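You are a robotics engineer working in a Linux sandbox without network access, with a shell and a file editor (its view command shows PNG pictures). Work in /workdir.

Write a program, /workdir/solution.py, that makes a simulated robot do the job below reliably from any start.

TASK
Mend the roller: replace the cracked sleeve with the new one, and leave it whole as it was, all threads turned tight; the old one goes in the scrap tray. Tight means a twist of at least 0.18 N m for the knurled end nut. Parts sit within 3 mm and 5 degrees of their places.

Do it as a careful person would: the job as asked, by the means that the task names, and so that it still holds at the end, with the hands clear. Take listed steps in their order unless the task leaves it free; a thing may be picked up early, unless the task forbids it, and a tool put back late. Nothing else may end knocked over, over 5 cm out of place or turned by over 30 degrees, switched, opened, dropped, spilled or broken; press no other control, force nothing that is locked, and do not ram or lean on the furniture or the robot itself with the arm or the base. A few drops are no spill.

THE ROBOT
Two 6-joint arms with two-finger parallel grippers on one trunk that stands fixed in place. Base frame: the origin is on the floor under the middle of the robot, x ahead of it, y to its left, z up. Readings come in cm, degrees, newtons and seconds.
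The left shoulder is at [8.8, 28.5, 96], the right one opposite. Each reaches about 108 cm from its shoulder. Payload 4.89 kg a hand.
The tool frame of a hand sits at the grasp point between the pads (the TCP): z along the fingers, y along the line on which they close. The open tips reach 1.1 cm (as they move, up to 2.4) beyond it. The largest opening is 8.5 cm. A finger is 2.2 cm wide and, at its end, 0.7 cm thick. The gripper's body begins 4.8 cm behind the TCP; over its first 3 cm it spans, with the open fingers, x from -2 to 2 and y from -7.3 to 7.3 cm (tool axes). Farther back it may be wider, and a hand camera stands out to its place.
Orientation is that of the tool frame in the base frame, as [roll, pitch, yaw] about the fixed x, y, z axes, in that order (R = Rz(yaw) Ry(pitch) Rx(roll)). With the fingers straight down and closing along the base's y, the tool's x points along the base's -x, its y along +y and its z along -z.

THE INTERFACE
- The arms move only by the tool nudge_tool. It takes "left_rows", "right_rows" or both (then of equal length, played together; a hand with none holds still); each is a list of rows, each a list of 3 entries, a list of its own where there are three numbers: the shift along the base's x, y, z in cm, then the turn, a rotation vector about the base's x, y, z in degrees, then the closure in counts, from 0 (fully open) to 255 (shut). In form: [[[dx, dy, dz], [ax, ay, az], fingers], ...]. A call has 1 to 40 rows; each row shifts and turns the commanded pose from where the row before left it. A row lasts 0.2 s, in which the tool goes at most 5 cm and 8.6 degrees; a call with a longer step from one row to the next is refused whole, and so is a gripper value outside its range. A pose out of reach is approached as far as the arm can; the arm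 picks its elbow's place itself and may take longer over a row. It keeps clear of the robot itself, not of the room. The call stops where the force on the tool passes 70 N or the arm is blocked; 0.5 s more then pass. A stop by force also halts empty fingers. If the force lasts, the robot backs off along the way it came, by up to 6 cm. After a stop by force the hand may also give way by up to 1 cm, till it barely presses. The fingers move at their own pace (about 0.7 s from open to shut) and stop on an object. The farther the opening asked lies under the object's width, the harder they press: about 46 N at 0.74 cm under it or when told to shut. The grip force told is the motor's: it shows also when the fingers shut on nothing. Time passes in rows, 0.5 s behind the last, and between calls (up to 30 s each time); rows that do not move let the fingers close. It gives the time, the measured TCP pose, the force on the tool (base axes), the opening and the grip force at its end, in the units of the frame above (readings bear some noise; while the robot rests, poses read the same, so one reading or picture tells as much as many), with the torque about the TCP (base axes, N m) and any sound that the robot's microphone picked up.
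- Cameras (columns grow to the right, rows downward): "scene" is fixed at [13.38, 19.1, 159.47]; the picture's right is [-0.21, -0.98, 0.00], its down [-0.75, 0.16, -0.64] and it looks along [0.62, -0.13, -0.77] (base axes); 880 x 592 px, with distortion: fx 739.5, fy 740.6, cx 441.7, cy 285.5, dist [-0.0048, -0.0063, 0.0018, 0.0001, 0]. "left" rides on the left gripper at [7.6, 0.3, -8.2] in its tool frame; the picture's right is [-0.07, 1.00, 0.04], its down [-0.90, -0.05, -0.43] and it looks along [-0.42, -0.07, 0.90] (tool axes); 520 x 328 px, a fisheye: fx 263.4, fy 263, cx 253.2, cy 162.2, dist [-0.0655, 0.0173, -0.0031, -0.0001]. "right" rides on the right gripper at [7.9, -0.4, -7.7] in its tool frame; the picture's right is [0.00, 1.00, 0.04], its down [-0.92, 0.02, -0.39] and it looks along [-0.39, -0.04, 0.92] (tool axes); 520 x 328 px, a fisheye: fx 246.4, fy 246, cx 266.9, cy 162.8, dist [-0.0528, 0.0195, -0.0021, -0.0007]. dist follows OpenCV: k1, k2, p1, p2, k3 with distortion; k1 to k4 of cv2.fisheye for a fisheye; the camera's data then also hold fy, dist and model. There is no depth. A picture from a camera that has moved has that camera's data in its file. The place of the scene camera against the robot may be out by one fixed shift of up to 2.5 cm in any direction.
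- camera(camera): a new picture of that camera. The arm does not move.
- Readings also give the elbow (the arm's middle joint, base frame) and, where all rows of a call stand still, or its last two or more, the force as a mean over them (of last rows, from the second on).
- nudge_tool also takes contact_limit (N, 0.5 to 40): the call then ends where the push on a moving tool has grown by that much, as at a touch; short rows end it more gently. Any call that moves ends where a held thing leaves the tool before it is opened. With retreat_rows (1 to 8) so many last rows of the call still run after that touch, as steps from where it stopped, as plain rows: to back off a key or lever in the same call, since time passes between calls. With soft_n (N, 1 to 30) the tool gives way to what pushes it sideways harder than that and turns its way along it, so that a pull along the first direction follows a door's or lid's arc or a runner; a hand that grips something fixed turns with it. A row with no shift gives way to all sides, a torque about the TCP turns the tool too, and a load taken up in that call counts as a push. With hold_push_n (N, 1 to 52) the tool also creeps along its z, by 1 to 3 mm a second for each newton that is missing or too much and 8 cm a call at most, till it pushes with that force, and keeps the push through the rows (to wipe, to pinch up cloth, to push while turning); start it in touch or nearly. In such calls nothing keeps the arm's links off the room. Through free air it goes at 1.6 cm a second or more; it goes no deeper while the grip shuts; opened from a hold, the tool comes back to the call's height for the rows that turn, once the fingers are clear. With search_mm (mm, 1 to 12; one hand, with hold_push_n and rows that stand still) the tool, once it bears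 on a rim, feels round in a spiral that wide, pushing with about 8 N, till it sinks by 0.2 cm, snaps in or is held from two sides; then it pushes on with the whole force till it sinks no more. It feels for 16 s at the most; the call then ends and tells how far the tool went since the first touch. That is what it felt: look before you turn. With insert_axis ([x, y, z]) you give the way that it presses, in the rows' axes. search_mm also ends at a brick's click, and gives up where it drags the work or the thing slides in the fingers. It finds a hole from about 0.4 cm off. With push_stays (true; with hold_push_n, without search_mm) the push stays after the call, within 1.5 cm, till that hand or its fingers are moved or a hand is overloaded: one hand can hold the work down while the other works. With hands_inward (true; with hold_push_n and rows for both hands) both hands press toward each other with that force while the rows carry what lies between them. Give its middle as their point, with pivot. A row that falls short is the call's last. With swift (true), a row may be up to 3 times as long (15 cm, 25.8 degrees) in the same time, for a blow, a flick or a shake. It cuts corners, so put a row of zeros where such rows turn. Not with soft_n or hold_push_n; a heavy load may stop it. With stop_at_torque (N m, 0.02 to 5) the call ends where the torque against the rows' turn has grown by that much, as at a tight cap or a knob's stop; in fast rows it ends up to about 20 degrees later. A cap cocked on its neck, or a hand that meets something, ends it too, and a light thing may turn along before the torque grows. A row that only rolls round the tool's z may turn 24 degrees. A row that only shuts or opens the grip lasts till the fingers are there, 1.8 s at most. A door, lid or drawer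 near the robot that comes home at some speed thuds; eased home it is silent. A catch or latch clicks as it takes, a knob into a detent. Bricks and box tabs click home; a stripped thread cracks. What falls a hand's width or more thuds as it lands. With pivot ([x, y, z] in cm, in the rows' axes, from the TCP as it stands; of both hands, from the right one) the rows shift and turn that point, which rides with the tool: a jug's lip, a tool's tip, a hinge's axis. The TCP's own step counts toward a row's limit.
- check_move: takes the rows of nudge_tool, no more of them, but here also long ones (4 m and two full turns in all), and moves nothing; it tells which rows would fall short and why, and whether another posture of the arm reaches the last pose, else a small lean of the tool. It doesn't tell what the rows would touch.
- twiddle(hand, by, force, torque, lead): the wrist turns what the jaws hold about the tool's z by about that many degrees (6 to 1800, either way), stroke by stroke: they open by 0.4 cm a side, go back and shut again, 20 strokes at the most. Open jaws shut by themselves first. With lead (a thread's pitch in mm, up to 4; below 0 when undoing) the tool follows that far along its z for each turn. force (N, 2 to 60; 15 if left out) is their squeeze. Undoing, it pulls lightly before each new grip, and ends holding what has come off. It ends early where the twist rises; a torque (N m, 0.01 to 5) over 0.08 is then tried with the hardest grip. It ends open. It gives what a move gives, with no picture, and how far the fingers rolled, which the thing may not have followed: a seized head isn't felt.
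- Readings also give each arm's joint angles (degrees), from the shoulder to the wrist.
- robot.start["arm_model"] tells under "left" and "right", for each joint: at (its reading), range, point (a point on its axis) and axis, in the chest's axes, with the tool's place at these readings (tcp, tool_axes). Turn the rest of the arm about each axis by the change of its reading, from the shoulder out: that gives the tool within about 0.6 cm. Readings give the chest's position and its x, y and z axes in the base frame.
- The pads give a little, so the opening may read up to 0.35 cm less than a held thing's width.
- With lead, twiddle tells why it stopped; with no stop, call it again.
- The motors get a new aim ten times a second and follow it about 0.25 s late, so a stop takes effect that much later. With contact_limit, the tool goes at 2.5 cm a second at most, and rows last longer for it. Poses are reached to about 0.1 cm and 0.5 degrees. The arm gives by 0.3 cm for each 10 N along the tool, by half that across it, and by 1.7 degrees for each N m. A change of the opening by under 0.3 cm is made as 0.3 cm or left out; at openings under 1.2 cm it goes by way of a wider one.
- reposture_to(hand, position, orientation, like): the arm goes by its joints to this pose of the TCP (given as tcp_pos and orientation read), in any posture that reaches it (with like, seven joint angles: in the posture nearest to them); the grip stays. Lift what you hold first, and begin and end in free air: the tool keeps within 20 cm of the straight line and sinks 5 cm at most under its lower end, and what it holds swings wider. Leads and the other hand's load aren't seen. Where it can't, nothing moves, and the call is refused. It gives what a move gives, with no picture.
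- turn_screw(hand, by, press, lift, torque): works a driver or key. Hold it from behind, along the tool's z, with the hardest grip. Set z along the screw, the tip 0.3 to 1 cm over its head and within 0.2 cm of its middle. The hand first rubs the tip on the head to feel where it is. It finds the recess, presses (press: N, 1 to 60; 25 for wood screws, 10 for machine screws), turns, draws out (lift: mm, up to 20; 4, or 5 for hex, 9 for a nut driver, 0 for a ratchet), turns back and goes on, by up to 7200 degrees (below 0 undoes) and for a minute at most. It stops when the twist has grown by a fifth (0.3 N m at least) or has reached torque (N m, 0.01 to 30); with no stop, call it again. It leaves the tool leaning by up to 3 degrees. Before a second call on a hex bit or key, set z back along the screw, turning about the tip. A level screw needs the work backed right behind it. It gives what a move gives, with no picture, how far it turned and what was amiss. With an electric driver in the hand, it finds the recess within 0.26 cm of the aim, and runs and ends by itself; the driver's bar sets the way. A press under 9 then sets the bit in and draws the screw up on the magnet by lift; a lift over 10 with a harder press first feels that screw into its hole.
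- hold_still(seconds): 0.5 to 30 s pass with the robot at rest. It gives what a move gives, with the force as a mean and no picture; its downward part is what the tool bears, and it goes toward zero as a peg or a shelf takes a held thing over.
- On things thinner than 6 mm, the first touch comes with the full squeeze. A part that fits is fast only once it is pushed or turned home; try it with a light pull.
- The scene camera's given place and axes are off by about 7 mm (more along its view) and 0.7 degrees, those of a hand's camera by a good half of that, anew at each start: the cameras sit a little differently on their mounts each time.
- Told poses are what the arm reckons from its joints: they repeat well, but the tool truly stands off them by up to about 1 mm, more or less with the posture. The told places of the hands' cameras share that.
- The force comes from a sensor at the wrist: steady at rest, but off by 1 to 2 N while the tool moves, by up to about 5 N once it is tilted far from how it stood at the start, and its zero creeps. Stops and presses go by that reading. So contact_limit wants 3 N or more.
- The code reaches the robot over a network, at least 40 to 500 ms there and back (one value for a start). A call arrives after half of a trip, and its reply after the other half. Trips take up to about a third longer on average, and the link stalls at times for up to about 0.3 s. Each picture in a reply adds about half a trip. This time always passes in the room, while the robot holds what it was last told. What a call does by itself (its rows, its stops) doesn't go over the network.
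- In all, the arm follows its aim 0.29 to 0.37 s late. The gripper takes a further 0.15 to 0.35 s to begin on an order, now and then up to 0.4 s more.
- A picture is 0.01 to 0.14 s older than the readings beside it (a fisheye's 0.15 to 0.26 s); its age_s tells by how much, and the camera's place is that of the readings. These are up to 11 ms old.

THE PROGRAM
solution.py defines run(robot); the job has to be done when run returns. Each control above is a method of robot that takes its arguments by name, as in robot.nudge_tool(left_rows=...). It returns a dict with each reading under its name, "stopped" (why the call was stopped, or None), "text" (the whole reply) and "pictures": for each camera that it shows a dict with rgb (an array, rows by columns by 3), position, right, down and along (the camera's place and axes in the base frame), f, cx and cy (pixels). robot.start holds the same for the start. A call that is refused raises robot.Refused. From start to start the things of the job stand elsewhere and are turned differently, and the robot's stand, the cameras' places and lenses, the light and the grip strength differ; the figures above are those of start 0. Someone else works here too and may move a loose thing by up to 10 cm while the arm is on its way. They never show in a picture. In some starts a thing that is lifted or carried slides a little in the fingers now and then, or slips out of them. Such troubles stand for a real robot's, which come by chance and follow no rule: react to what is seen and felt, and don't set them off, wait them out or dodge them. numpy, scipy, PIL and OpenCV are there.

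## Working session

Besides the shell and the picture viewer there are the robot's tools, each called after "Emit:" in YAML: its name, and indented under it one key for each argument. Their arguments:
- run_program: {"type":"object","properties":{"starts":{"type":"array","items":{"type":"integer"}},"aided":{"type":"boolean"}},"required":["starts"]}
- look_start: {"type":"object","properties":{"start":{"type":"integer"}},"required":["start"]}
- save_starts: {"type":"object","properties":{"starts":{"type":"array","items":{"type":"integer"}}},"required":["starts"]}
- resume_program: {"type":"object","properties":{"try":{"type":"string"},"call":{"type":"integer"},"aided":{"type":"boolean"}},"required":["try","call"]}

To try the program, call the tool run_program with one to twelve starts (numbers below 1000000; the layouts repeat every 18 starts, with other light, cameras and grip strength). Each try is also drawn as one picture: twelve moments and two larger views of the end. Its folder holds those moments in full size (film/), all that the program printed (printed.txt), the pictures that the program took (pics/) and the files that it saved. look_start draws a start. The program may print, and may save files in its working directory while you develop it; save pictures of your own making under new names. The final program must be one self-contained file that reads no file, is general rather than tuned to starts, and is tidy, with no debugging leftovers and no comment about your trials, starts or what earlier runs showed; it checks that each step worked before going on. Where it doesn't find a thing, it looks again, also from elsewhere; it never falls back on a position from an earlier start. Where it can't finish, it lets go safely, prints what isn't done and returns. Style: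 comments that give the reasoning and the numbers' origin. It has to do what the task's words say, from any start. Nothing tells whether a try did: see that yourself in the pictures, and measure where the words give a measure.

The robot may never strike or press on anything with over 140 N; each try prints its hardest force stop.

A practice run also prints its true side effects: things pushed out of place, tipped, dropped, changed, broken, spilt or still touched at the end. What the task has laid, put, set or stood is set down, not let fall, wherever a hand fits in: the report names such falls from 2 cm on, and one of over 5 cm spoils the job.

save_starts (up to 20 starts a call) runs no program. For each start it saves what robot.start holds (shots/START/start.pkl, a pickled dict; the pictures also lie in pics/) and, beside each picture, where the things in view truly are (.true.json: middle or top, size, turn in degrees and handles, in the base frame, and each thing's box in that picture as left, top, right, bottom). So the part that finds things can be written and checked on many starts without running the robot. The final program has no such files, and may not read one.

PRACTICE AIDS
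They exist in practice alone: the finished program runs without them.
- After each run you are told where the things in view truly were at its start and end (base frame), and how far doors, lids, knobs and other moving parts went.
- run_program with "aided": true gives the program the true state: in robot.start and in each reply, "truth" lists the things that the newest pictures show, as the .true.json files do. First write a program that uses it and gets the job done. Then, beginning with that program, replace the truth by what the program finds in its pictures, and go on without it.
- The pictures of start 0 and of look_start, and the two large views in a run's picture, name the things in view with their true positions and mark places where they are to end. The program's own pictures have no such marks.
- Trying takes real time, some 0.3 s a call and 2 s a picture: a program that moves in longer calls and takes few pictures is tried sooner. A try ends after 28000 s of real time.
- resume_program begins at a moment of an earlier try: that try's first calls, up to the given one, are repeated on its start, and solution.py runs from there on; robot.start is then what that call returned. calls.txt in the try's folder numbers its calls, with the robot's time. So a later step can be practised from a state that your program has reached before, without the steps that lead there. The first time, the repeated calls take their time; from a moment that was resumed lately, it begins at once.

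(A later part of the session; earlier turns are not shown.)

```bash
cd /workdir && cat src/40_outline.py src/45_room.py src/47_measure.py
```

```text
# --------------------------------------------------------------------------- the parts and their outlines

# Every part is a turned shape: (radius, height) corners in cm from its foot up, at the size at which the
# roller stands 23 cm high. They are measured in close pictures; the size of a start is one fitted factor.
# A third entry marks a corner that shows as a line even where it is not the outline.
SLEEVE_PROFILE = [(0.55, 0, 1), (0.93, 0, 1), (2.4, 0, 1), (2.49, 0.12), (2.49, 7.88), (2.4, 8.0, 1),
                  (0.93, 8.0, 1), (0.55, 8.0, 1)]
PROFILES = {
    "socket": [(1.85, 0.6), (1.85, 3.6)],
    "shoulder": [(2.2, 6.1), (2.2, 6.5), (2.1, 6.6)],
    "shaft": [(0.5, 6.6), (0.5, 21.2), (0.4, 21.3), (0.4, 22.5), (0.32, 22.6)],
    "old sleeve": SLEEVE_PROFILE,
    "new sleeve": SLEEVE_PROFILE,
    "flange": [(0.55, 0, 1), (2.1, 0, 1), (2.16, 0.08), (2.17, 0.44), (2.14, 0.5, 1), (1.07, 0.5, 1), (1.1, 1.22),
               (1.02, 1.3, 1), (0.55, 1.3, 1)],
    "collar": [(0.57, 0, 1), (0.94, 0, 1), (1.0, 0.08), (1.0, 0.82), (0.94, 0.9, 1), (0.57, 0.9, 1)],
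    "handle": [(0.56, 0, 1), (1.08, 0, 1), (1.27, 1.1), (1.32, 2.25), (1.27, 3.4), (1.08, 4.5, 1), (0.56, 4.5, 1)],
    "nut": [(0.45, 0, 1), (1.19, 0), (1.3, 0.12), (1.3, 1.4), (1.09, 1.7, 1)],
}
ONE_WAY_UP = ("flange", "nut")  # the other parts are alike at both ends
# The height of each part's foot over the table in the whole roller, and of the spindle's tip.
SEATS = {"old sleeve": 6.6, "new sleeve": 6.6, "flange": 14.6, "collar": 15.9, "handle": 16.8, "nut": 21.3}
TIP_HEIGHT, ROLLER_HEIGHT = 22.6, 23.0


class Body(namedtuple("Body", "name centre axis size")):
    """A turned part in the room: its middle, the unit vector from its foot to its top, and the size factor."""

    @classmethod
    def standing(cls, name, foot, size):
        profile = PROFILES[name]
        return cls(name, foot + UP * size * (profile[0][1] + profile[-1][1]) / 2, UP, size)

    @property
    def profile(self):
        """(radius, height over the middle) of the corners, closed through the axis at both ends."""
        corners = np.array([corner[:2] for corner in PROFILES[self.name]])
        corners = np.array([(0, corners[0, 1]), *corners, (0, corners[-1, 1])])
        return self.size * (corners - (0, (corners[0, 1] + corners[-1, 1]) / 2))

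    @property
    def radius(self):
        return self.profile[:, 0].max()

    @property
    def length(self):
        return 2 * self.profile[-1, 1]

    @property
    def lowest(self):
        return self.rings()[..., 2].min()

    @property
    def highest(self):
        return self.rings()[..., 2].max()

    def at(self, height):
        """The point on the axis at a nominal height over the foot."""
        return self.centre + self.axis * (height * self.size - self.length / 2)

    def moved(self, shift, turn=(0, 0, 0)):
        return self._replace(centre=self.centre + shift, axis=Rotation.from_rotvec(turn).apply(self.axis))

    def rings(self):
        """The profile's corners swept round the axis: (corner, 24 places, xyz)."""
        first = unit(np.cross(self.axis, np.eye(3)[abs(self.axis).argmin()]))
        spokes = heading(np.arange(24) * 15.0)[:, :2] @ np.array([first, np.cross(self.axis, first)])
        return self.centre + self.profile[:, :1, None] * spokes + self.profile[:, 1:, None] * self.axis

    def surface(self):
        """Points on the surface, at most 1 cm apart along it."""
        rings = self.rings()
        return np.concatenate([np.linspace(a, b, 2 + int(np.linalg.norm(b[0] - a[0])))[1:, ::2].reshape(-1, 3)
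                               for a, b in zip(rings, rings[1:])])

    def silhouette(self, picture):
        mask = np.zeros(picture.rgb.shape[:2], np.uint8)
        rings = picture.project(self.rings()).round().astype(np.int32)
        for a, b in zip(rings, rings[1:]):
            cv2.fillConvexPoly(mask, cv2.convexHull(np.concatenate([a, b])), 1)
        return mask

    def hides(self, points, eye):
        """Which points lie behind this body, tried at 20 places where each sight line passes the body."""
        sight, start = unit(eye - points), points - self.centre
        across = sight - np.outer(sight @ self.axis, self.axis)
        sine = np.maximum(np.linalg.norm(across, axis=1), 1e-3)
        cosine = np.where(abs(sight @ self.axis) < 1e-3, 1e-3, sight @ self.axis)
        nearest, level = -np.sum(start * across, 1) / sine ** 2, -(start @ self.axis) / cosine
        enter = np.maximum(np.maximum(nearest - self.radius / sine, level - self.length / 2 / abs(cosine)), 0)
        leave = np.minimum(nearest + self.radius / sine, level + self.length / 2 / abs(cosine))
        probes = start + np.linspace(enter, np.maximum(leave, enter), 22)[1:-1, :, None] * sight
        height = probes @ self.axis
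        radii, heights = self.profile.T
        inside = np.sqrt(np.maximum(np.sum(probes ** 2, -1) - height ** 2, 0)) < np.interp(height, heights, radii) - 0.03
        return inside.any(0) & (leave > enter + 0.05)

    def outline(self, eye, spacing):
        """Points, about `spacing` cm apart, and tangents of the lines that the body shows to an eye."""
        eye_height = (eye - self.centre) @ self.axis
        front = eye - self.centre - eye_height * self.axis
        eye_radius, front = np.linalg.norm(front), unit(front)
        side = np.cross(self.axis, front)
        corners = self.profile
        edges = np.diff(corners, axis=0)
        normals = unit(edges[:, ::-1] * (1, -1))
        points, tangents = [], []

        def facing(k, angle):
            """The sine of the angle at which the eye sees the k-th face."""
            return (normals[k, 0] * (eye_radius * np.cos(angle) - corners[k, 0])
                    + normals[k, 1] * (eye_height - corners[k, 1])) / np.hypot(eye_radius, eye_height)

        for k, marked in enumerate(PROFILES[self.name], 1):
            radius, height = corners[k]
            angle = np.linspace(0, 2 * np.pi, max(12, int(2 * np.pi * radius / spacing)), endpoint=False)
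            below, above = facing(k - 1, angle), facing(k, angle)
            border = (below * above < 0) & (normals[k - 1] @ edges[k] < 0)
            # Lines on an end face run together when it is seen at under 10 degrees.
            line = (len(marked) > 2) & ((below if height < 0 else above) > 0.17)
            angle = angle[border | line, None]
            points.append(radius * (np.cos(angle) * front + np.sin(angle) * side) + height * self.axis)
            tangents.append(np.cos(angle) * side - np.sin(angle) * front)
            if normals[k, 0] > 0.3:  # a wall: its two limbs, where it turns away from the eye
                cosine = (radius - normals[k, 1] / normals[k, 0] * (eye_height - height)) / (eye_radius + 1e-9)
                count = round(np.linalg.norm(edges[k]) / spacing) if abs(cosine) < 1 else 0
                along = corners[k] + (np.arange(count)[:, None] + 0.5) / max(count, 1) * edges[k]
                for sign in (-1, 1):
                    frame = np.array([cosine * front + sign * np.sqrt(abs(1 - cosine ** 2)) * side, self.axis])
                    points.append(along @ frame)
                    tangents.append(np.tile(unit(edges[k]) @ frame, (count, 1)))
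        return self.centre + np.concatenate(points), np.concatenate(tangents)


def visible_outline(picture, body, others=()):
    """The body's outline points that no body hides from the camera, and their unit normals in the picture."""
    spacing = 2.5 * np.linalg.norm(body.centre - picture.position) / picture.focal[0]  # a point every 2.5 px
    points, tangents = body.outline(picture.position, spacing)
    shown = ~np.any([other.hides(points, picture.position) for other in (body, *others)], axis=0)
    points, tangents = points[shown], tangents[shown]
    along = unit(picture.project(points + 0.01 * tangents) - picture.project(points))
    return points, along[:, ::-1] * (1, -1)


def contrast(picture, pixels, normals):
    """The change of colour across a pixel's width along the normals."""
    a, b = sample(picture.smooth, pixels - normals / 2), sample(picture.smooth, pixels + normals / 2)
    return np.linalg.norm(a - b, axis=-1)


def find_edges(picture, pixels, normals, reach):
    """For each pixel the offset, within `reach` px along its normal, of the best edge, and a weight."""
    offsets = np.arange(-reach - 0.5, reach + 0.6, 0.5)
    strength = contrast(picture, pixels[:, None] + offsets[:, None] * normals[:, None], normals[:, None])
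    before, here, after = strength[:, :-2], strength[:, 1:-1], strength[:, 2:]
    # Of two edges the nearer wins, unless the other is much stronger.
    rank = ((here >= before) & (here > after)) * np.sqrt(here) * np.exp(-0.7 * (offsets[1:-1] / reach) ** 2)
    best = (np.arange(len(pixels)), rank.argmax(1))
    before, here, after = before[best], here[best], after[best]
    fine = 0.25 * (after - before) / np.maximum(2 * here - before - after, 1e-6)
    return offsets[1:-1][best[1]] + np.clip(fine, -0.25, 0.25), ramp(here, 4, 14) * (rank[best] > 0)


def carried(points, old, new):
    """Points on a body, after it has moved, turned or changed its size."""
    turn = np.cross(old.axis, new.axis)
    offsets = (points - old.centre) * (new.size / old.size)
    swing = np.cross(turn, offsets)
    return new.centre + offsets + swing + np.cross(turn, swing) / (1 + old.axis @ new.axis)


Fit = namedtuple("Fit", "values bodies support")


def fit_outlines(pictures, build, spread, others=(), reaches=(5, 3, 2), start=None, extra=None):
    """Fit the numbers from which build() makes bodies, so that their outlines lie on the pictures' edges.

    `spread` is how far each number may plausibly be from 0, and `extra` gives more residuals. The support
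    is the share of the outline that has an edge within a pixel of it, or within 4 % of the body's radius.
    """
    spread = np.array(spread, float)
    values = np.zeros(len(spread)) if start is None else np.array(start, float)
    support = 0.0
    for reach in reaches:
        bodies, sights = build(values), []
        for picture, (k, body) in itertools.product(pictures, enumerate(bodies)):
            points, normals = visible_outline(picture, body, [*bodies[:k], *bodies[k + 1:], *others])
            shown = picture.shows(picture.project(points))
            if shown.any():
                points, normals = points[shown], normals[shown]
                pixels = picture.project(points)
                offsets, weights = find_edges(picture, pixels, normals, reach)
                sights.append((picture, k, points, normals, pixels + offsets[:, None] * normals, weights))
        if sum(len(sight[2]) for sight in sights) < 15:
            return Fit(values, bodies, 0.0)
        weights = np.concatenate([sight[-1] for sight in sights])

        def gaps(trial):
            now = build(trial)
            return np.concatenate([np.sum((picture.project(carried(points, bodies[k], now[k])) - edges) * normals, 1)
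                                   for picture, k, points, normals, edges, _ in sights]
                                  + ([extra(trial)] if extra else []))

        # One linear model a round is enough; the reweighting (Cauchy) drops edges of other things.
        steps = np.diag(spread * 1e-3)
        ahead = np.array([gaps(values + step) for step in steps])
        gap = left = gaps(values)
        slope = (ahead - gap).T / 1e-3
        trust = np.r_[weights, np.ones(len(gap) - len(weights))]
        for tolerance in reach * np.array([0.8, 0.5, 0.35, 0.25, 0.25]):
            weighted = slope.T * (trust / (1 + (left / tolerance) ** 2))
            change = np.linalg.solve(weighted @ slope + np.eye(len(values)), -weighted @ gap - values / spread)
            left = gap + slope @ change
        values = values + change * spread
        radii = np.concatenate([bodies[k].radius * picture.focal[0] / np.linalg.norm(points - picture.position, axis=1)
                                for picture, k, points, *_ in sights])
        support = float(np.mean(weights * (abs(left[:len(weights)]) < np.maximum(0.04 * radii, 1))))
    return Fit(values, build(values), support)


def roller_bodies(foot, size, stack):
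    """The stand's socket, the spindle and the parts named in `stack`, each in its seat."""
    return [Body.standing(name, foot + UP * size * SEATS.get(name, 0), size)
            for name in ("socket", "shoulder", "shaft", *stack)]


# --------------------------------------------------------------------------- the table and what stands on it

MAP_RADIUS, MAP_STEP = 45.0, 0.3
PLATE_HEIGHT, TRAY_FLOOR = 0.5, 0.4


def view_past(picture, bodies):
    """1 where a pixel is hidden neither by the hand nor by the bodies."""
    mask = picture.open_view.copy()
    for body in bodies:
        mask[cv2.dilate(body.silhouette(picture), np.ones((7, 7), np.uint8)) > 0] = 0
    return mask


def table_view(picture, grid, bodies):
    """The picture laid onto a level grid (10 brighter, so that ratios stay calm in the dark), and where it shows."""
    pixels = picture.project(grid)
    return sample(picture.smooth, pixels) + 10, sample(view_past(picture, bodies), pixels) > 0.99


def bare_table(pictures, foot, bodies):
    """Grid points of bare table, each with its distance to the nearest thing."""
    grid = level_grid(foot, MAP_RADIUS, MAP_STEP)
    distance = np.linalg.norm(grid - foot, axis=-1)
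    ring = (distance > 7.5) & (distance < 11)  # just outside the stand's 9 cm plate there is table
    votes, seen = np.zeros(distance.shape), np.zeros(distance.shape)
    for picture in pictures:
        colour, shown = table_view(picture, grid, bodies)
        if (shown & ring).sum() > 100:
            ratio = np.log(colour / np.median(colour[shown & ring], 0))
            votes += shown & (np.ptp(ratio, axis=-1) < 0.09) & (abs(ratio.mean(-1)) < 0.4)
            seen += shown
    bare = ndimage.binary_opening((seen >= 2) & (votes >= 0.6 * seen), iterations=3)
    labels, _ = ndimage.label(bare)
    bare = labels == np.bincount(labels[ring & bare], minlength=2)[1:].argmax() + 1
    if not bare.any():
        raise Trouble("no bare table is seen round the stand")
    every_cm = np.zeros(bare.shape, bool)
    every_cm[::4, ::4] = bare[::4, ::4]
    return grid[every_cm], ndimage.distance_transform_edt(bare)[every_cm] * MAP_STEP


def standing_things(pictures, cloud, foot, bodies):
    """Points that outline whatever else rises from the table near the roller, above all the leaflet."""
    height, distance = cloud[:, 2] - foot[2], level_distance(cloud, foot)
    keep = (height > 1.2) & (height < 50) & (distance < 65)
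    for body in bodies:
        keep &= level_distance(cloud, body.centre) > 7
    cloud = cloud[keep]
    if len(cloud) < 20:
        return np.zeros((0, 3))
    # False matches lie alone; true spots are found again by several pairs of pictures.
    cloud = cloud[cKDTree(cloud).query(cloud, 5)[0][:, -1] < 2.0]
    high = cloud[cloud[:, 2] > foot[2] + 3.5]
    return cloud if len(high) < 20 else np.concatenate([cloud, leaflet_board(pictures, high, foot[2], bodies)])


def leaflet_board(pictures, spots, table_z, bodies):
    """Points all over the leaflet's board. It has spots only where it is printed: the steep plane with the most."""
    trios = spots[np.random.default_rng(0).integers(len(spots), size=(600, 3))]
    normals = unit(np.cross(trios[:, 1] - trios[:, 0], trios[:, 2] - trios[:, 0]))
    on_plane = abs(normals @ spots.T - np.sum(normals * trios[:, 0], 1, keepdims=True)) < 0.7
    spots = spots[on_plane[np.argmax(on_plane.sum(1) * (abs(abs(normals[:, 2]) - 0.45) < 0.3))]]
    middle = spots.mean(0)
    normal = np.linalg.svd(spots - middle, full_matrices=False)[2][2]
    along = unit(np.cross(UP, normal))
    slope = np.cross(normal, along)

    def board(places, heights):
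        return middle + places[:, None] * along + (heights + table_z - middle[2])[:, None, None] * slope / slope[2]

    # Its ends are the pair of steps in brightness, 36 to 48 cm apart, that has all the print between them.
    places = np.arange(-40, 40, 0.25)
    colours, shown = map(np.array, zip(*(table_view(p, board(places, np.arange(2, 14, 0.5)), bodies) for p in pictures)))
    paper = ndimage.grey_closing(np.log(colours.mean(-1)), (1, 1, 21))  # the print is wiped out
    steps = np.mean(np.clip(paper[..., 4:] - paper[..., :-4], -0.15, 0.15) * shown[..., 4:] * shown[..., :-4], (0, 1))
    first, last = np.meshgrid(places[2:-2], places[2:-2], indexing="ij")
    low, high = np.percentile((spots - middle) @ along, (2, 98))
    score = np.where((abs(last - first - 42) < 6) & (first < low + 1) & (last > high - 1), steps[:, None] - steps, -1)
    first, last = (first.flat[score.argmax()], last.flat[score.argmax()]) if score.max() > 0 else (low - 10, high + 10)
    # It stands 0.63 times as high as it is wide.
    return board(np.linspace(first - 0.5, last + 0.5, 36), np.linspace(0, 0.66 * (last - first), 24)).reshape(-1, 3)


def find_tray(pictures, near, radius):
    """The middle of the red tray on the table and the points of its rim, or None."""
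    middle, score = spot(pictures, TRAY_PATTERN, near, radius, 1.2)
    if score < 0.3:
        return None
    # Half way up its 3 cm wall, the near foot and the far rim stand out equally far in any view.
    grid = level_grid(middle + 1.5 * UP, 13, MAP_STEP)
    red, seen = np.zeros(grid.shape[:2]), np.zeros(grid.shape[:2])
    for picture in pictures:
        pixels = picture.project(grid)
        red += sample(picture.colours["red"], pixels) * picture.shows(pixels)
        seen += picture.shows(pixels)
    labels, count = ndimage.label(ndimage.binary_opening(red > 0.55 * np.maximum(seen, 1)))
    if not count:
        return None
    points = grid[labels == np.bincount(labels.ravel())[1:].argmax() + 1]
    corners = np.c_[cv2.boxPoints(cv2.minAreaRect(points[:, :2].astype(np.float32))), np.full(4, near[2] + 3)]
    rim = np.linspace(corners, np.roll(corners, -1, 0), 12, endpoint=False, axis=1).reshape(-1, 3)
    return at_height(corners.mean(0), near[2]), rim


def changed_places(before, gone, after, bodies, part, radius=MAP_RADIUS):
    """Places where `part`, which stands at the map's middle, may have appeared: the plainest first.

    The pictures before and after are from the same poses; `gone` and `bodies` are the parts known in each.
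    """
    height = (part.radius + part.length / 2) / 2  # between its middle standing and lying
    grid = level_grid(part.at(0) + height * UP, radius, MAP_STEP)
    changes = []
    for first, second in zip(before, after):
        (old, old_shown), (new, shown) = table_view(first, grid, gone), table_view(second, grid, bodies)
        new = new * np.median(old[shown] / new[shown], 0)
        old[~old_shown] = np.median(old[shown & (np.linalg.norm(grid - part.centre, axis=-1) < 20)], 0)
        # A colour that was there within a cell's width is no change: edges do not repeat exactly.
        excess = np.maximum(new / ndimage.maximum_filter(old, (3, 3, 1)), ndimage.minimum_filter(old, (3, 3, 1)) / new)
        change = ramp(excess.max(-1), 1.08, 1.3) * (0.3 + 0.7 * sample(part_colour(second, part.name), second.project(grid)))
        changes.append(np.where(shown, ndimage.gaussian_filter(change * shown, 0.6 * part.radius / MAP_STEP), np.nan))
    seen = np.isfinite(changes).sum(0)
    score = np.exp(np.nansum(np.log(np.array(changes) + 0.01), 0) / np.maximum(seen, 1)) * np.minimum(seen, 2) / 2
    peaks = (score == ndimage.maximum_filter(score, round(4 / MAP_STEP))) & (score > 0.04)
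    return list(grid[peaks][np.argsort(-score[peaks])] - height * UP)


# --------------------------------------------------------------------------- measuring parts

PART_COLOURS = {"old sleeve": "pale wood", "new sleeve": "blue", "handle": "pale wood", "collar": "brass",
                "nut": "black", "flange": "grey"}
LEAST_SUPPORT = 0.6  # a part that is there has edges on over 75 % of its outline, a wrong place on under half


def part_colour(picture, name):
    return picture.colours[PART_COLOURS[name]]


def colour_share(pictures, body):
    """How much of what the pictures show of the body has the part's colour."""
    shares = np.concatenate([part_colour(p, body.name)[body.silhouette(p) * p.open_view > 0] for p in pictures])
    return shares.sum() / max(len(shares), 1)


def best_shift(pictures, body, shifts, others=()):
    """Of the shifts the one that puts most of the body's outline on edges: its score and the shifted body."""
    shifts = np.reshape(shifts, (-1, 3))
    score = np.zeros(len(shifts))
    for picture in pictures:
        points, normals = visible_outline(picture, body, others)
        stride = 1 + len(points) * len(shifts) // 500000
        points, normals = points[::stride], normals[::stride]
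        drift = picture.project(body.centre + shifts) - picture.project(body.centre)
        columns, rows = (np.clip(drift[:, k, None] + picture.project(points)[:, k] + 0.5, 0, size - 1).astype(np.int32)
                         for k, size in enumerate(picture.rgb.shape[1::-1]))
        score += stride * picture.edges[rows, columns, np.round(azimuth(normals) / 15).astype(int) % 12].sum(1)
    return score.max(), body.moved(shifts[score.argmax()])


def find_again(picture, body, others):
    """A part that should lie as known and within 1.2 cm of its known place; None if it does not."""
    _, near = best_shift([picture], body, level_grid(np.zeros(3), 1.2, 0.05), others)  # 0.05 cm is a pixel
    fit = fit_outlines([picture], lambda v: [near.moved(v)], (0.3, 0.3, 0.01), others, (3, 2, 2))
    return fit.bodies[0] if fit.support > LEAST_SUPPORT else None


def recognise(pictures, standing, others):
    """A part as it rests within 2.5 cm of the body `standing`, or None."""
    floor, ends = standing.lowest, (1, -1)[:1 + (standing.name in ONE_WAY_UP)]
    # It is on an end or on its side, on the table, the stand's plate or the tray's floor; or else it leans on an edge.
    flat = [*(end * UP for end in ends), *heading(np.arange(30) * 6.0 * len(ends))]
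    leaning = [unit(end * UP + slope * side) for end in ends for slope, count in ((0.2, 8), (0.45, 12), (2.7, 18))
               for side in heading(np.arange(count) * 360 / count)]
    shifts = [level_grid(UP * height, 2.5, 0.1) for height in (0, PLATE_HEIGHT / 2, PLATE_HEIGHT)]
    for axes, tilt in ((flat, 0.02), (leaning, 0.1)):
        guesses = (standing._replace(axis=axis) for axis in axes)
        ranked = sorted((best_shift(pictures, guess.moved(UP * (floor - guess.lowest)), shifts, others) for guess in guesses),
                        key=lambda found: -found[0])
        fits = [fit_outlines(pictures, lambda v, near=near: [near.moved(v[:3], v[3:])],
                             (0.3, 0.3, 0.05, tilt, tilt, 0.1), others, (3, 3, 2, 2)) for _, near in ranked[:6]]
        fit = max(fits, key=lambda found: best_shift(pictures, found.bodies[0], np.zeros(3), others)[0])
        body = fit.bodies[0]
        if fit.support > LEAST_SUPPORT and colour_share(pictures, body) > 0.2:
            return body._replace(axis=UP * np.sign(body.axis[2])) if abs(body.axis[2]) > 0.995 else body
    return None


def measure_roller(picture, bodies, others=()):
    """The spindle and its parts as they stand now: it has play in its socket, and each part has some on it."""
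    pivot = bodies[0].at(0)

    def build(v):
        turn = np.array([v[2], v[3], 0])
        moved = [b.moved(np.r_[v[:2], 0] + np.cross(turn, b.centre - pivot), turn) for b in bodies[1:]]
        return moved[:2] + [b.moved(np.r_[v[4 + 2 * k:6 + 2 * k], 0]) for k, b in enumerate(moved[2:])]

    spread = [0.02] * 2 + [0.002] * 2 + [0.01] * 2 * (len(bodies) - 3)
    return fit_outlines([picture], build, spread, others, (4, 2, 2)).bodies


def find_on_spindle(picture, roller, seated):
    """The part as it sits over the roller's other bodies, in its seat or caught higher up; None if it is not there."""
    *below, body = measure_roller(picture, [*roller, seated])
    _, near = max((best_shift([picture], body.moved(rise * UP), np.arange(-0.2, 0.8, 0.05)[:, None] * UP, below)
                   for rise in np.arange(below[1].highest - seated.lowest)), key=lambda found: found[0])
    fit = fit_outlines([picture], lambda v: [near.moved(v)], (0.004, 0.004, 0.1), below, (3, 2, 2))
    return fit.bodies[0] if fit.support > LEAST_SUPPORT and colour_share([picture], fit.bodies[0]) > 0.2 else None


def measure_held(picture, body):
    """A held part as it sits in the fingers now: it may have slid down between the flat pads."""
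    _, near = best_shift([picture], body, np.arange(-0.5, min(body.length, 3.0), 0.04)[:, None] * -UP)
    fit = fit_outlines([picture], lambda v: [near.moved(v)], (0.02, 0.02, 0.1), (), (3, 2, 2))
    # One view tells the height to 0.25 cm; within that, the grip itself has placed the part better.
    slid = abs(fit.bodies[0].centre[2] - body.centre[2]) > 0.25 and fit.support > 0.4
    return fit.bodies[0] if slid else body
```

```bash
cd /workdir && sed -n 1,300p src/70_job.py
```

```text
# --------------------------------------------------------------------------- looking round

TABLE_GUESS = 73.0  # a table's usual height, only to aim the first looks; the true one is then measured


class Lookout:
    """Moves the hands through free air, and keeps the bench's map true to what the cameras show."""

    def __init__(self, robot):
        self.robot = robot
        self.hands = [Hand(robot, "right"), Hand(robot, "left")]  # the first does all that it can reach
        self.bench = None
        # How the table looked before the work: what has changed since shows where a lost part is.
        self.overview_poses, self.first_overview, self.first_scene, self.first_bodies = [], [], None, []

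    @staticmethod
    def rest_pose(hand):
        """In front of its own shoulder, 20 cm over the tallest thing on the table."""
        return Pose(hand.shape.base + (32, 0, 24), 0.0, 0.0)

    def rest(self, hand):
        if np.linalg.norm(hand.point - self.rest_pose(hand).point) > 1:
            hand.move(*self.bench.route(hand, self.rest_pose(hand)) if self.bench else [self.rest_pose(hand)])

    def travel(self, hand, goal):
        """Go to a pose through free air, after the other hand has made way."""
        self.rest(next(other for other in self.hands if other is not hand))
        stopped = hand.move(*self.bench.route(hand, goal), step=2.5 if hand.held else 4.0)
        miss = np.linalg.norm(hand.point - goal.point)
        if stopped or miss > 1.2:
            raise Trouble(f"the {hand.side} hand did not get to {goal.point.round(1)}: {stopped or 'it fell short'}")
        if miss > 0.2:  # poses are reached to 0.1 cm; more is drift in the sum of the rows
            hand.pose = hand.pose._replace(point=hand.point)

    def look_from(self, hand, poses):
        pictures = []
        for pose in poses:
            self.travel(hand, pose)
            pictures.append(hand.look())
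        return pictures

    def scene_picture(self):
        """The whole table, with both hands drawn back."""
        for hand in self.hands:
            self.rest(hand)
        return Picture(self.robot.camera(camera="scene")["pictures"]["scene"])

    def find_roller(self):
        """The roller's rough foot: from the scene camera, confirmed or else searched for by a hand's."""
        ahead = np.array([68, 0, TABLE_GUESS])
        self.first_scene = self.scene_picture()
        # The hands stand differently in these two pictures, so what they hide in one shows in the other.
        guesses = [spot([picture], ROLLER_PATTERN, ahead, 45)[0]
                   for picture in (Picture(self.robot.start["pictures"]["scene"]), self.first_scene)]
        for place in (*guesses, *(ahead + (0, y, 0) for y in (0, -25, 25))):
            self.choose_hand(place)
            hand, other = self.hands
            self.rest(other)
            hand.move(self.survey_pose(hand, place, 14, 35, 0, 0))  # from the side, as the pattern is drawn
            foot, score = spot([hand.look()], ROLLER_PATTERN, place, 18, 0.4)
            if score > 0.2:
                self.choose_hand(foot)
                self.rest(self.hands[1])
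                return foot
        raise Trouble("the roller is not found")

    def choose_hand(self, foot):
        """The right arm comes from the table's open side, so it leads unless it barely reaches over the roller."""
        right, left = sorted(self.hands, key=lambda hand: hand.side == "left")
        self.hands = [right, left] if right.shape.solve(foot + 33 * UP, 0.0, 0.0)["spare"] >= 4 else [left, right]

    @staticmethod
    def survey_pose(hand, foot, back, height, roll, lean):
        plane = hand.plane(foot)
        pose = Pose(foot + height * UP - back * heading(plane + roll), plane + roll, float(lean))
        while hand.shape.solve(*pose)["spare"] < 1 and level_distance(pose.point, foot) < 30:
            pose = shifted(pose, -heading(plane))
        return pose

    def survey_poses(self, hand):
        """Views of the roller from all sides, over the height of anything near it; the last five show the table."""
        views = [(6, 29, 60, 30), (6, 29, 0, 35), (6, 29, -60, 30), *((0, 28.5, roll, 0) for roll in (-120, 0, 120)),
                 *((0, 34, roll, 0) for roll in (144, 72, 0, -72, -144))]
        return [self.survey_pose(hand, self.bench.foot, *view) for view in views]

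    def calibrate(self, hand, pictures, top_z=None):
        """Fit the camera's mount together with the roller's foot and size; top_z is the nut's top, if known."""
        bench, matches = self.bench, Matches(pictures)
        mount = matches.best_mount()

        def build(v):
            matches.remount(mount + v[4:])
            return roller_bodies(bench.foot + v[:3], bench.size + v[3], bench.stack)

        def extra(v):
            # A touch is good to 0.03 cm; split in many small residuals it outweighs the edges' common bias.
            touched = 0 if top_z is None else bench.foot[2] + v[2] + ROLLER_HEIGHT * (bench.size + v[3]) - top_z
            return np.r_[matches.meet()[1], np.full(4000, 2.0 * touched)]

        fit = fit_outlines(pictures, build, [1, 1, 1, 0.05, *MOUNT_SPREAD], extra=extra,
                           reaches=(12, 10, 8, 5, 3, 2) if top_z is None else (5, 4, 3, 2))
        if fit.support < 0.6:
            raise Trouble("the roller's outline is not recognised in the hand camera")
        hand.mount, hand.calibrated = mount + fit.values[4:], True
        return bench.foot + fit.values[:3], bench.size + fit.values[3], matches.cloud()

    def make_ready(self, hand):
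        """Calibrate the second hand's camera on the roller, the first time that it is needed."""
        if not hand.calibrated:
            poses = self.survey_poses(hand)[:6]
            gaps = self.bench.clearance(hand, *map(np.array, zip(*poses)), FULL_OPENING)
            pictures = self.look_from(hand, [pose for pose, gap in zip(poses, gaps) if gap > 1])
            self.calibrate(hand, pictures, self.bench.foot[2] + ROLLER_HEIGHT * self.bench.size)

    def survey(self):
        """Measure the roller, and map the new sleeve, the tray, the leaflet and the free table."""
        self.bench = bench = Bench(self.find_roller(), 1.0)
        hand, pictures = self.hands[0], []
        hand.closure = 0
        poses = self.survey_poses(hand)
        for pose in poses:
            hand.move(pose)
            pictures.append(hand.look())
        self.overview_poses, self.first_overview = poses[-5:], pictures[-5:]
        bench.foot, bench.size, _ = self.calibrate(hand, pictures)
        # Pictures alone leave the camera's offset along the tool open by 2 mm, so the nut's top is touched.
        top = bench.foot + UP * (ROLLER_HEIGHT * bench.size + tip_reach(0))
        hand.closure = 255
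        hand.move(hand.pose._replace(point=top + 1.2 * UP), step=1.5)
        touched = hand.lower(top[2] - 0.8, 0.6)
        top_z = hand.point[2] - tip_reach(0)
        hand.rise(top[2] + 3)
        if not touched:
            raise Trouble("the fingertips do not feel the nut where the pictures show it")
        bench.foot, bench.size, cloud = self.calibrate(hand, pictures, top_z)

        foot, score = spot(pictures, SLEEVE_PATTERN, spot(pictures, SLEEVE_PATTERN, bench.foot, 40)[0], 1.5, 0.2)
        if score > 0.35:
            bench.loose["new sleeve"] = Body.standing("new sleeve", foot, bench.size)
        self.first_bodies = bench.bodies()
        bench.map_table(*bare_table(pictures, bench.foot, bench.bodies()))
        bench.fixed = standing_things(pictures, cloud, bench.foot, bench.bodies())
        self.map_tray(pictures)
        if "new sleeve" not in bench.loose:
            self.take_stock()

    def map_tray(self, pictures):
        bench, hand = self.bench, self.hands[0]
        tray = find_tray(pictures, bench.foot, 45)
        for side in (-1, 1):
            if tray is None:
                place = bench.foot + (-8, 20 * side, 0)
                poses = [self.survey_pose(hand, place, 0, 40, roll, 0) for roll in (-90, 0, 90)]
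                tray = find_tray(self.look_from(hand, poses), place, 45)
        if tray is None:
            raise Trouble("the scrap tray is not found")
        bench.tray, bench.tray_rim = tray

    def examine(self, name, place):
        """Look closely at a place on the table from several sides; the part as it rests there, or None."""
        standing = Body.standing(name, at_height(place, self.bench.foot[2]), self.bench.size)
        for hand in self.hands:
            poses = self.bench.view_poses(hand, standing)
            if len(poses) > 1:
                self.make_ready(hand)
                hand.closure = 0
                return recognise(self.look_from(hand, poses), standing, self.bench.bodies(but=name))
        return None

    def changes(self, name, before, after, radius=MAP_RADIUS):
        part = Body.standing(name, self.bench.foot, self.bench.size)
        return changed_places(before, self.first_bodies, after, self.bench.bodies(but=name), part, radius)

    def likely_places(self, name, overview):
        """Where to look for a part: at changes near the roller, where it was last seen, then all over the table."""
        yield from self.changes(name, self.first_overview, overview)[:3]
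        if name in self.bench.last_seen:
            yield self.bench.last_seen[name]
        scene = self.scene_picture()
        if name == "new sleeve":
            yield from (spot(pictures, SLEEVE_PATTERN, self.bench.foot, 45)[0] for pictures in (overview, [scene]))
        yield from self.changes(name, [self.first_scene], [scene], 75)[:4]
        yield from self.changes(name, self.first_overview, overview)[3:6]

    def take_stock(self):
        """Look over the table, and find every part that is not where it was last seen."""
        bench, hand = self.bench, self.hands[0]
        hand.closure = 0
        overview = self.look_from(hand, self.overview_poses)
        self.map_tray(overview)
        for name, body in list(bench.loose.items()):
            places = self.changes(name, self.first_overview, overview)
            if not any(level_distance(place, body.centre) < 2.5 for place in places):
                bench.forget(name)
        for name in [name for name in SEATS if name not in bench.stack and name not in bench.loose]:
            tried = []
            for place in self.likely_places(name, overview):
                if all(level_distance(place, other) > 1.5 for other in tried):
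                    tried.append(place)
                    if body := self.examine(name, place):
                        bench.loose[name] = body
                        break
            else:
                raise Trouble(f"the {name} is not found on the table")


# --------------------------------------------------------------------------- the job

PITCH = 0.125  # cm a turn: the spindle's end is 8 mm thick, an M8 thread
STROKE = 330.0  # degrees of the wrist's 350
# 0.18 N m are asked. A nut breaks loose at about 0.7 of the twist that did it up, and the sensor errs by 0.03.
TIGHT, TIGHT_ENOUGH = 0.4, 0.28
TRIAL_PULL = 0.48  # cm by which twiddle has lifted a nut that has come off
ATTEMPTS = 9


class Job(Lookout):
    """The steps of the repair. Each can be tried again from wherever trouble has left its part."""

    def __init__(self, robot):
        super().__init__(robot)
        self.failed_grips, self.sleeve_settled = [], False

    # ---- at the spindle

    def hover(self, hand, name):
        """Bring the fingers over the spindle, opened and leaning for this part, and take a picture."""
        bench = self.bench
        pose = bench.spindle_pose(hand, upright_grip(bench.seated(name), SPINDLE_LEANS[name]))
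        if pose is None:
            raise Trouble(f"the {hand.side} hand has no room to take the {name} on the spindle")
        self.make_ready(hand)
        hand.closure = hand.counts(GRIPS[name][1] * bench.size + SPARE_OPENING + 1)
        self.travel(hand, pose._replace(point=at_height(pose.point, bench.tip_z + 5)))
        return hand.look()

    def reach_for(self, hand, name):
        """Bring the open fingers round the top part of the stack; returns that part as it is seen."""
        picture, seat = self.hover(hand, name), self.bench.seated(name)
        below = [body for body in self.bench.roller if body.name != name]
        body = find_on_spindle(picture, below, seat) or measure_roller(picture, [*below, seat])[-1]
        if abs(body.centre[2] - seat.centre[2]) < 0.3:
            body = body._replace(centre=at_height(body.centre, seat.centre[2]))
        pose = pose_with(upright_grip(body, hand.pose.lean), body.centre, *hand.pose[1:])
        hand.move(shifted(pose, 1.5 * UP), step=1.5)
        self.descend(hand, pose, name)
        return body

    @staticmethod
    def descend(hand, pose, name):
        """The last of the way down to a grip. A touch near its end is the tips on what lies under the part."""
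        if hand.move(hand.pose._replace(point=pose.point), step=0.36, contact_limit=TOUCH):
            if hand.point[2] > pose.point[2] + 0.55:
                raise Trouble(f"the hand met something on its way down to the {name}")
            hand.move(shifted(hand.pose, 0.12 * UP))

    def take_off(self, hand, name):
        """Grip the top part of the stack and draw it straight up until it is 2.5 cm over the tip."""
        bench = self.bench
        body = self.reach_for(hand, name)
        if name == "nut":
            body = self.undo_nut(hand, body)
        hand.grasp(body, GRIPS[name][1] * bench.size)
        bench.stack.remove(name)
        self.lift_clear(hand)

    def lift_clear(self, hand):
        """Draw the held part up off the spindle, and see that it has come along."""
        for _ in range(3):
            rise = self.bench.tip_z + 2.5 - hand.load.lowest
            if rise < 0.5:
                return
            if hand.move(shifted(hand.pose, rise * UP), step=0.5, contact_limit=12):
                name = hand.held.name
                hand.let_go()
                raise Trouble(f"the {name} sticks on the spindle")
            hand.note_held(measure_held(hand.look(), hand.load))

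    @staticmethod
    def stroke(hand, degrees, **options):
        """Turn the gripped nut about its own axis, following its thread; positive undoes it."""
        centre, (_, az, lean) = hand.pose.point + hand.commanded_axes @ hand.held.centre, hand.pose
        turns = np.linspace(0, degrees, int(abs(degrees) // 23) + 2)[1:]
        poses = [pose_with(hand.held, centre + UP * PITCH * turn / 360, az + turn, lean) for turn in turns]
        return hand.move(*poses, turn_step=24, swift=True, **options)

    @staticmethod
    def regrip_nut(hand, body, roll):
        """Swing the open fingers round the nut to this roll of the wrist, and grip it hard."""
        hand.adopt_measured()  # each release shifts the commanded pose a little
        pose = pose_with(upright_grip(body, 0.0), body.centre, hand.plane(body.centre) + roll, 0.0)
        hand.move(pose, turn_step=23, swift=True)
        hand.grasp(body, GRIPS["nut"][1] * body.size, firm=True)

    def undo_nut(self, hand, body):
        """Unscrew the nut; returns it as it then sits between the fingers."""
        # The thread is about six turns long. Full swings of the wrist run it off in a third of twiddle's time.
        off_z = self.bench.seated("nut").centre[2] + 6 * PITCH
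```

```bash
cd /workdir && sed -n 301,600p src/70_job.py; cat src/90_run.py
```

```text
        while body.centre[2] < off_z:
            self.regrip_nut(hand, body, -STROKE / 2)
            stopped = self.stroke(hand, STROKE)
            hand.let_go(1.0)
            if stopped:
                raise Trouble(f"the nut does not turn: {stopped}")
            body = body.moved(UP * PITCH * STROKE / 360)
        for _ in range(4):
            if "come off" in hand.twiddle(by=-720, force=30, lead=-10 * PITCH):
                return body.moved(UP * TRIAL_PULL)
        raise Trouble("the nut does not come off its thread")

    def do_up_nut(self, hand, body):
        """Screw the nut down, and tighten it in small steps while the wrist's sensor reads the twist at rest."""
        seat_z, twist = self.bench.seated("nut").centre[2], 0.0
        bears = body.centre[2] < seat_z + 0.2
        for _ in range(14):
            self.regrip_nut(hand, body, STROKE / 2)
            zero, first_az = np.clip(hand.reading("ft_torque")[2], -0.03, 0.03), hand.pose.az
            # From its first bearing the nut is tight within 50 degrees, so that much of the swing is kept back.
            bears = bears or self.stroke(hand, 50 - STROKE, stop_at_torque=0.1)
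            for _ in range(10):
                self.stroke(hand, -5)
                twist = hand.reading("ft_torque")[2] - zero
                if twist > TIGHT or (twist < 0.06 and not bears):
                    break
            hand.let_go(1.0)
            if twist > TIGHT_ENOUGH:
                return twist
            bears = twist > 0.06
            body = body.moved(-UP * min(PITCH * (first_az - hand.pose.az) / 360, body.centre[2] - seat_z))
        raise Trouble(f"the nut does not get tight: the twist stays at {twist:.2f} N m")

    def put_on(self, hand):
        """Thread the held part onto the spindle, lower it until it rests, and let go; returns it as it rests."""
        bench, name = self.bench, hand.held.name
        seat, pose = bench.seated(name), bench.spindle_pose(hand, hand.held)
        if pose is None:
            raise Trouble(f"the {hand.side} hand has no room to put the {name} on")
        self.travel(hand, shifted(pose, UP * (bench.tip_z + 3 - seat.lowest)))
        picture = hand.look()
        hand.note_held(measure_held(picture, hand.load))
        tip = measure_roller(picture, bench.roller, [hand.load])[1].at(TIP_HEIGHT - SEATS["old sleeve"])
        on_tip = pose_with(hand.held, tip + UP * seat.length / 2, *pose[1:])
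        # The bore takes the tip from 0.15 cm off. If it does not, rings of tries round the aim find it.
        # The nut rests on its thread 0.6 cm down; the others have to pass the thread's shoulder at 1.4 cm.
        depth = 0.3 if name == "nut" else 1.9
        for offset in [np.zeros(3), *0.18 * heading(np.arange(0, 360, 60.0)), *0.38 * heading(np.arange(0, 360, 36.0))]:
            hand.move(shifted(on_tip, offset + 0.5 * UP), step=0.5, contact_limit=2 * TOUCH)
            if hand.lower(on_tip.point[2] - 2.3):
                hand.note_held(measure_held(hand.look(), hand.load))
            if hand.load.lowest < tip[2] - depth:
                break
            on_tip = pose_with(hand.held, tip + UP * seat.length / 2, *pose[1:])
            hand.rise(on_tip.point[2] + 0.5)
        else:
            raise Trouble(f"the {name} does not go onto the spindle")
        if name != "nut":
            self.slide_home(hand)
        body = hand.load
        hand.let_go()
        return body._replace(centre=at_height(tip, body.centre[2]), axis=UP)

    def slide_home(self, hand):
        """Lower the threaded part to its seat. The bore may rub on the way, so an early touch is tried again."""
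        seat = self.bench.seated(hand.held.name)
        for force in (2 * TOUCH, 3 * TOUCH, 4 * TOUCH):
            seat_z = pose_with(hand.held, seat.centre, *hand.pose[1:]).point[2]
            if hand.point[2] < seat_z + 0.7 or not hand.lower(seat_z + 0.6, 2.5, force):
                hand.lower(seat_z - 0.4)
            hand.note_held(measure_held(hand.look(), hand.load))
            if hand.load.centre[2] < seat.centre[2] + 0.7:
                return
        raise Trouble(f"the {seat.name} sticks over its seat")

    def check_seat(self, hand, name):
        """Rise from the spindle and find the part on top of the stack: how far it is over its seat, or None."""
        bench = self.bench
        bench.stack = [other for other in bench.stack if other != name]
        hand.rise(bench.tip_z + 5)
        body = find_on_spindle(self.hover(hand, name), bench.roller, bench.seated(name))
        if body is None:  # what the camera does not show is felt for
            with suppress(Trouble):
                hand.grasp(self.reach_for(hand, name), GRIPS[name][1] * bench.size)
                body = hand.load
            hand.let_go()
            hand.rise(bench.tip_z + 5)
        if body is None:
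            return None
        bench.stack.append(name)
        return body.centre[2] - bench.seated(name).centre[2]

    # ---- on the table

    def parking_pose(self, hand, held, lean, next_lean=None):
        spots, costs = self.bench.parking_spots(self.hands[0], held.name)
        if not len(spots):
            return None
        return self.bench.best_pose(hand, held, spots + UP * hang(held, lean), lean, 7, held.name, None, costs[:, None], next_lean, True)

    def set_down(self, hand, pose):
        """Lower the held part until it bears, about at the pose; let go, rise, and see how it rests."""
        bench, name = self.bench, hand.held.name
        if pose is None:
            raise Trouble(f"there is no free place for the {name}")
        centre = pose.point + tool_axes(pose.az, pose.lean) @ hand.held.centre
        place = centre - UP * hang(hand.held, pose.lean)
        self.travel(hand, shifted(pose, UP * (2 + hand.held.length / 3)))
        hand.note_held(measure_held(hand.look(), hand.load))
        pose = pose_with(hand.held, place + UP * hang(hand.held, pose.lean), *pose[1:])
        if not hand.lower(pose.point[2] - 1.2, 1.5) or hand.point[2] > pose.point[2] + 1.5:
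            bench.avoid(place)
            raise Trouble(f"the {name} does not meet the table where it was to be set down")
        body = hand.load
        hand.let_go()
        body = body._replace(axis=UP) if body.axis[2] > 0.97 else body
        body = body.moved(UP * (place[2] - body.lowest))
        hand.rise(body.highest + 4)
        # A part that is let go on its edge, or a little over the table, settles; then one look is not enough.
        settles = abs(body.centre[2] - centre[2]) > 0.3 or 0.1 < abs(body.axis[2]) < 0.97
        seen = None if settles else find_again(hand.look(), body, bench.bodies())
        seen = seen or self.examine(name, body.centre)
        if seen is None:
            raise Trouble(f"the {name} is not seen where it was set down")
        bench.loose[name] = seen

    def pick_up(self, grip):
        """Take a loose part, looking at it from just above first: it may have been moved."""
        bench, hand, name = self.bench, grip.hand, grip.held.name
        body = bench.loose[name]
        self.make_ready(hand)
        hand.closure = hand.counts(opening_for(grip.held))
        # The fingertips are 2.5 cm under the TCP at most, so they stay 1.5 cm over the part.
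        self.failed_grips.append(grip)  # until it has worked
        self.travel(hand, grip.pose._replace(point=at_height(grip.pose.point + grip.aside, body.highest + 4)))
        seen = find_again(hand.look(), body, bench.bodies(but=name))
        bench.forget(name)
        if seen is None:
            raise Trouble(f"the {name} is not where it was")
        pose = shifted(grip.pose, seen.centre - body.centre)
        hand.move(shifted(hand.pose, seen.centre - body.centre - UP - grip.aside / 4))
        try:
            self.descend(hand, pose, name)
            hand.grasp(seen._replace(axis=seen.axis * np.sign(seen.axis @ hand.axes @ grip.held.axis)), grip.width)
            self.failed_grips.clear()
        finally:
            if not hand.held:
                hand.set_opening(opening_for(grip.held))
            hand.move(shifted(pose, 4 * UP + grip.aside), step=1.5)

    def untried(self, grip):
        """Whether the grip differs from all that have failed since the last good one."""
        return not any(other.hand is grip.hand and np.allclose(other.pose[1:], grip.pose[1:], atol=7)
                       and level_distance(other.pose.point, grip.pose.point) < 1 for other in self.failed_grips)

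    def relays(self, body):
        """Grips, each with a place to put the part down: first those that right it, then those that only move it."""
        for rights, hand, lean in itertools.product((True, False), self.hands, (0.0, -25, 25, -50, 40, -45, 45, -60)):
            for grip in filter(self.untried, self.bench.grips(hand, body, lean)):
                after = righting_lean(grip.held, lean) if rights else lean
                # A part that is left on its side will next be taken from its top end, at 45 degrees.
                rest = wrap(upright_lean(grip.held) - after)
                next_lean = -np.copysign(45, rest) if abs(rest) > 80 else None
                if -68 <= after <= 50 and (pose := self.parking_pose(hand, grip.held, after, next_lean)):
                    yield grip, pose
        for hand in self.hands:
            for grip in filter(self.untried, self.bench.cramped_grips(hand, body)):
                if pose := self.parking_pose(hand, grip.held.moved(-grip.held.centre * (0, 1, 0)), grip.pose.lean):
                    yield grip, pose

    def fetch(self, name, suits):
        """Pick a loose part up with a grip that suits; until there is one, right it or move it to a free place."""
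        for _ in range(5):
            body = self.bench.loose[name]
            leans = [SPINDLE_LEANS[name]] + [0.0, 25, -25] * (name == "old sleeve")
            grips = (grip for hand in self.hands for lean in leans for grip in self.bench.grips(hand, body, lean))
            grip = next(filter(suits, filter(self.untried, grips)), None)
            if grip:
                self.pick_up(grip)
                return grip.hand
            grip, pose = next(self.relays(body), (None, None))
            if grip is None:
                self.failed_grips.clear()  # they get another chance
                break
            self.pick_up(grip)
            self.set_down(grip.hand, pose)
        raise Trouble(f"no hand can take the {name} as it lies")

    # ---- the steps

    def park(self, name):
        """Take a part off the spindle and stand it on the table."""
        hand = self.hands[0]
        if name in self.bench.stack:
            self.take_off(hand, name)
            self.set_down(hand, self.parking_pose(hand, hand.held, upright_lean(hand.held)))

    def scrap(self, name):
        """Take the old sleeve, from the spindle or from wherever it is, and set it down in the tray."""
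        bench = self.bench
        if name in bench.stack:
            held = upright_grip(bench.seated(name), SPINDLE_LEANS[name])
            able = [hand for hand in self.hands if bench.spindle_pose(hand, held)] or self.hands
            hand = next((hand for hand in able if bench.tray_pose(hand, held, SPINDLE_LEANS[name])), able[0])
            self.take_off(hand, name)
        elif bench.in_tray(name) and self.sleeve_settled:
            return
        else:
            self.sleeve_settled = bench.in_tray(name)  # one that has fallen in is set down properly, if that works at once
            hand = self.fetch(name, lambda grip: bench.tray_pose(grip.hand, grip.held, grip.pose.lean))
        self.set_down(hand, bench.tray_pose(hand, hand.held, hand.pose.lean))
        self.sleeve_settled = True
        self.take_stock()  # the tray is a loose thing too, and may have been moved
        if not bench.in_tray(name):
            raise Trouble(f"the {name} is not in the tray")

    def fit(self, name):
        """Put a part back on the spindle, and see that it sits in its place."""
        bench, hand = self.bench, self.hands[0]
        if name in bench.stack:
            body = self.reach_for(hand, name)
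        else:
            hand = self.fetch(name, lambda grip: bench.loose[name].axis[2] > 0.99 and bench.spindle_pose(grip.hand, grip.held))
            body = self.put_on(hand)
            bench.stack.append(name)
        if name == "nut":
            print(f"The nut is tightened to {self.do_up_nut(hand, body):.2f} N m.")
        over_seat = self.check_seat(hand, name)
        if over_seat is None:
            raise Trouble(f"the {name} is not seen on the spindle")
        if over_seat > 0.35:
            self.park(name)
            raise Trouble(f"the {name} sat {over_seat:.1f} cm over its seat")

    def free_hand(self, hand):
        """Set down what the hand holds, or leave it on the spindle, and draw back."""
        bench = self.bench
        clear_z = bench.tip_z + 5 if level_distance(hand.point, bench.foot) < 3 else bench.foot[2] + 13
        if hand.held and hand.held.name not in bench.stack:
            if clear_z > bench.tip_z:
                self.lift_clear(hand)
            hand.rise(bench.foot[2] + 12)
            poses = (self.parking_pose(hand, hand.held, lean) for lean in (upright_lean(hand.held), hand.pose.lean))
            self.set_down(hand, next(filter(None, poses), None))
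        elif hand.point[2] < clear_z:
            hand.let_go(1.0)
            hand.rise(clear_z)

    def recover(self, name, thorough):
        """After trouble with a part: free the hands, and find out where everything is."""
        bench = self.bench
        nearest = min(self.hands, key=lambda hand: np.linalg.norm(hand.point - bench.foot))
        at_spindle = level_distance(nearest.point, bench.foot) < 7  # a hand runs on so far after a slip
        for hand in self.hands:
            self.free_hand(hand)
        if name not in bench.loose and (at_spindle or thorough):
            self.check_seat(nearest if at_spindle else self.hands[0], name)
        self.take_stock()

    def confirm(self, name):
        """At the end, see that the old sleeve is still in the tray."""
        self.take_stock()
        self.scrap(name)

    def persist(self, step, *name):
        """Try a step again and again, each time from the state in which the trouble has left its part."""
        for attempt in range(ATTEMPTS if name else 3):
            try:
                if attempt and name:
                    self.recover(*name, thorough=attempt > 1)
                step(*name)
                return True
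            except (Trouble, ValueError) as trouble:  # the latter comes of a picture with too little in it
                print(f"Trouble: {trouble}.")
        return False

    def withdraw(self):
        """Leave nothing in the fingers, and both hands clear of the work."""
        for action, hand in itertools.product((self.free_hand, self.free_hand, self.rest), self.hands):
            with suppress(Trouble):
                if self.bench:
                    action(hand)


def run(robot):
    job = Job(robot)
    steps = [("find the things", job.survey),
             *((f"take the {name} off", job.park, name) for name in ("nut", "handle", "collar", "flange")),
             ("put the old sleeve in the tray", job.scrap, "old sleeve"),
             *((f"fit the {name}", job.fit, name) for name in ("new sleeve", "flange", "collar", "handle", "nut")),
             ("check the tray", job.confirm, "old sleeve")]
    while steps and job.persist(*steps[0][1:]):
        steps.pop(0)
    job.withdraw()
    print(f"Not done: {', '.join(step[0] for step in steps)}." if steps else "The roller is mended.")
```

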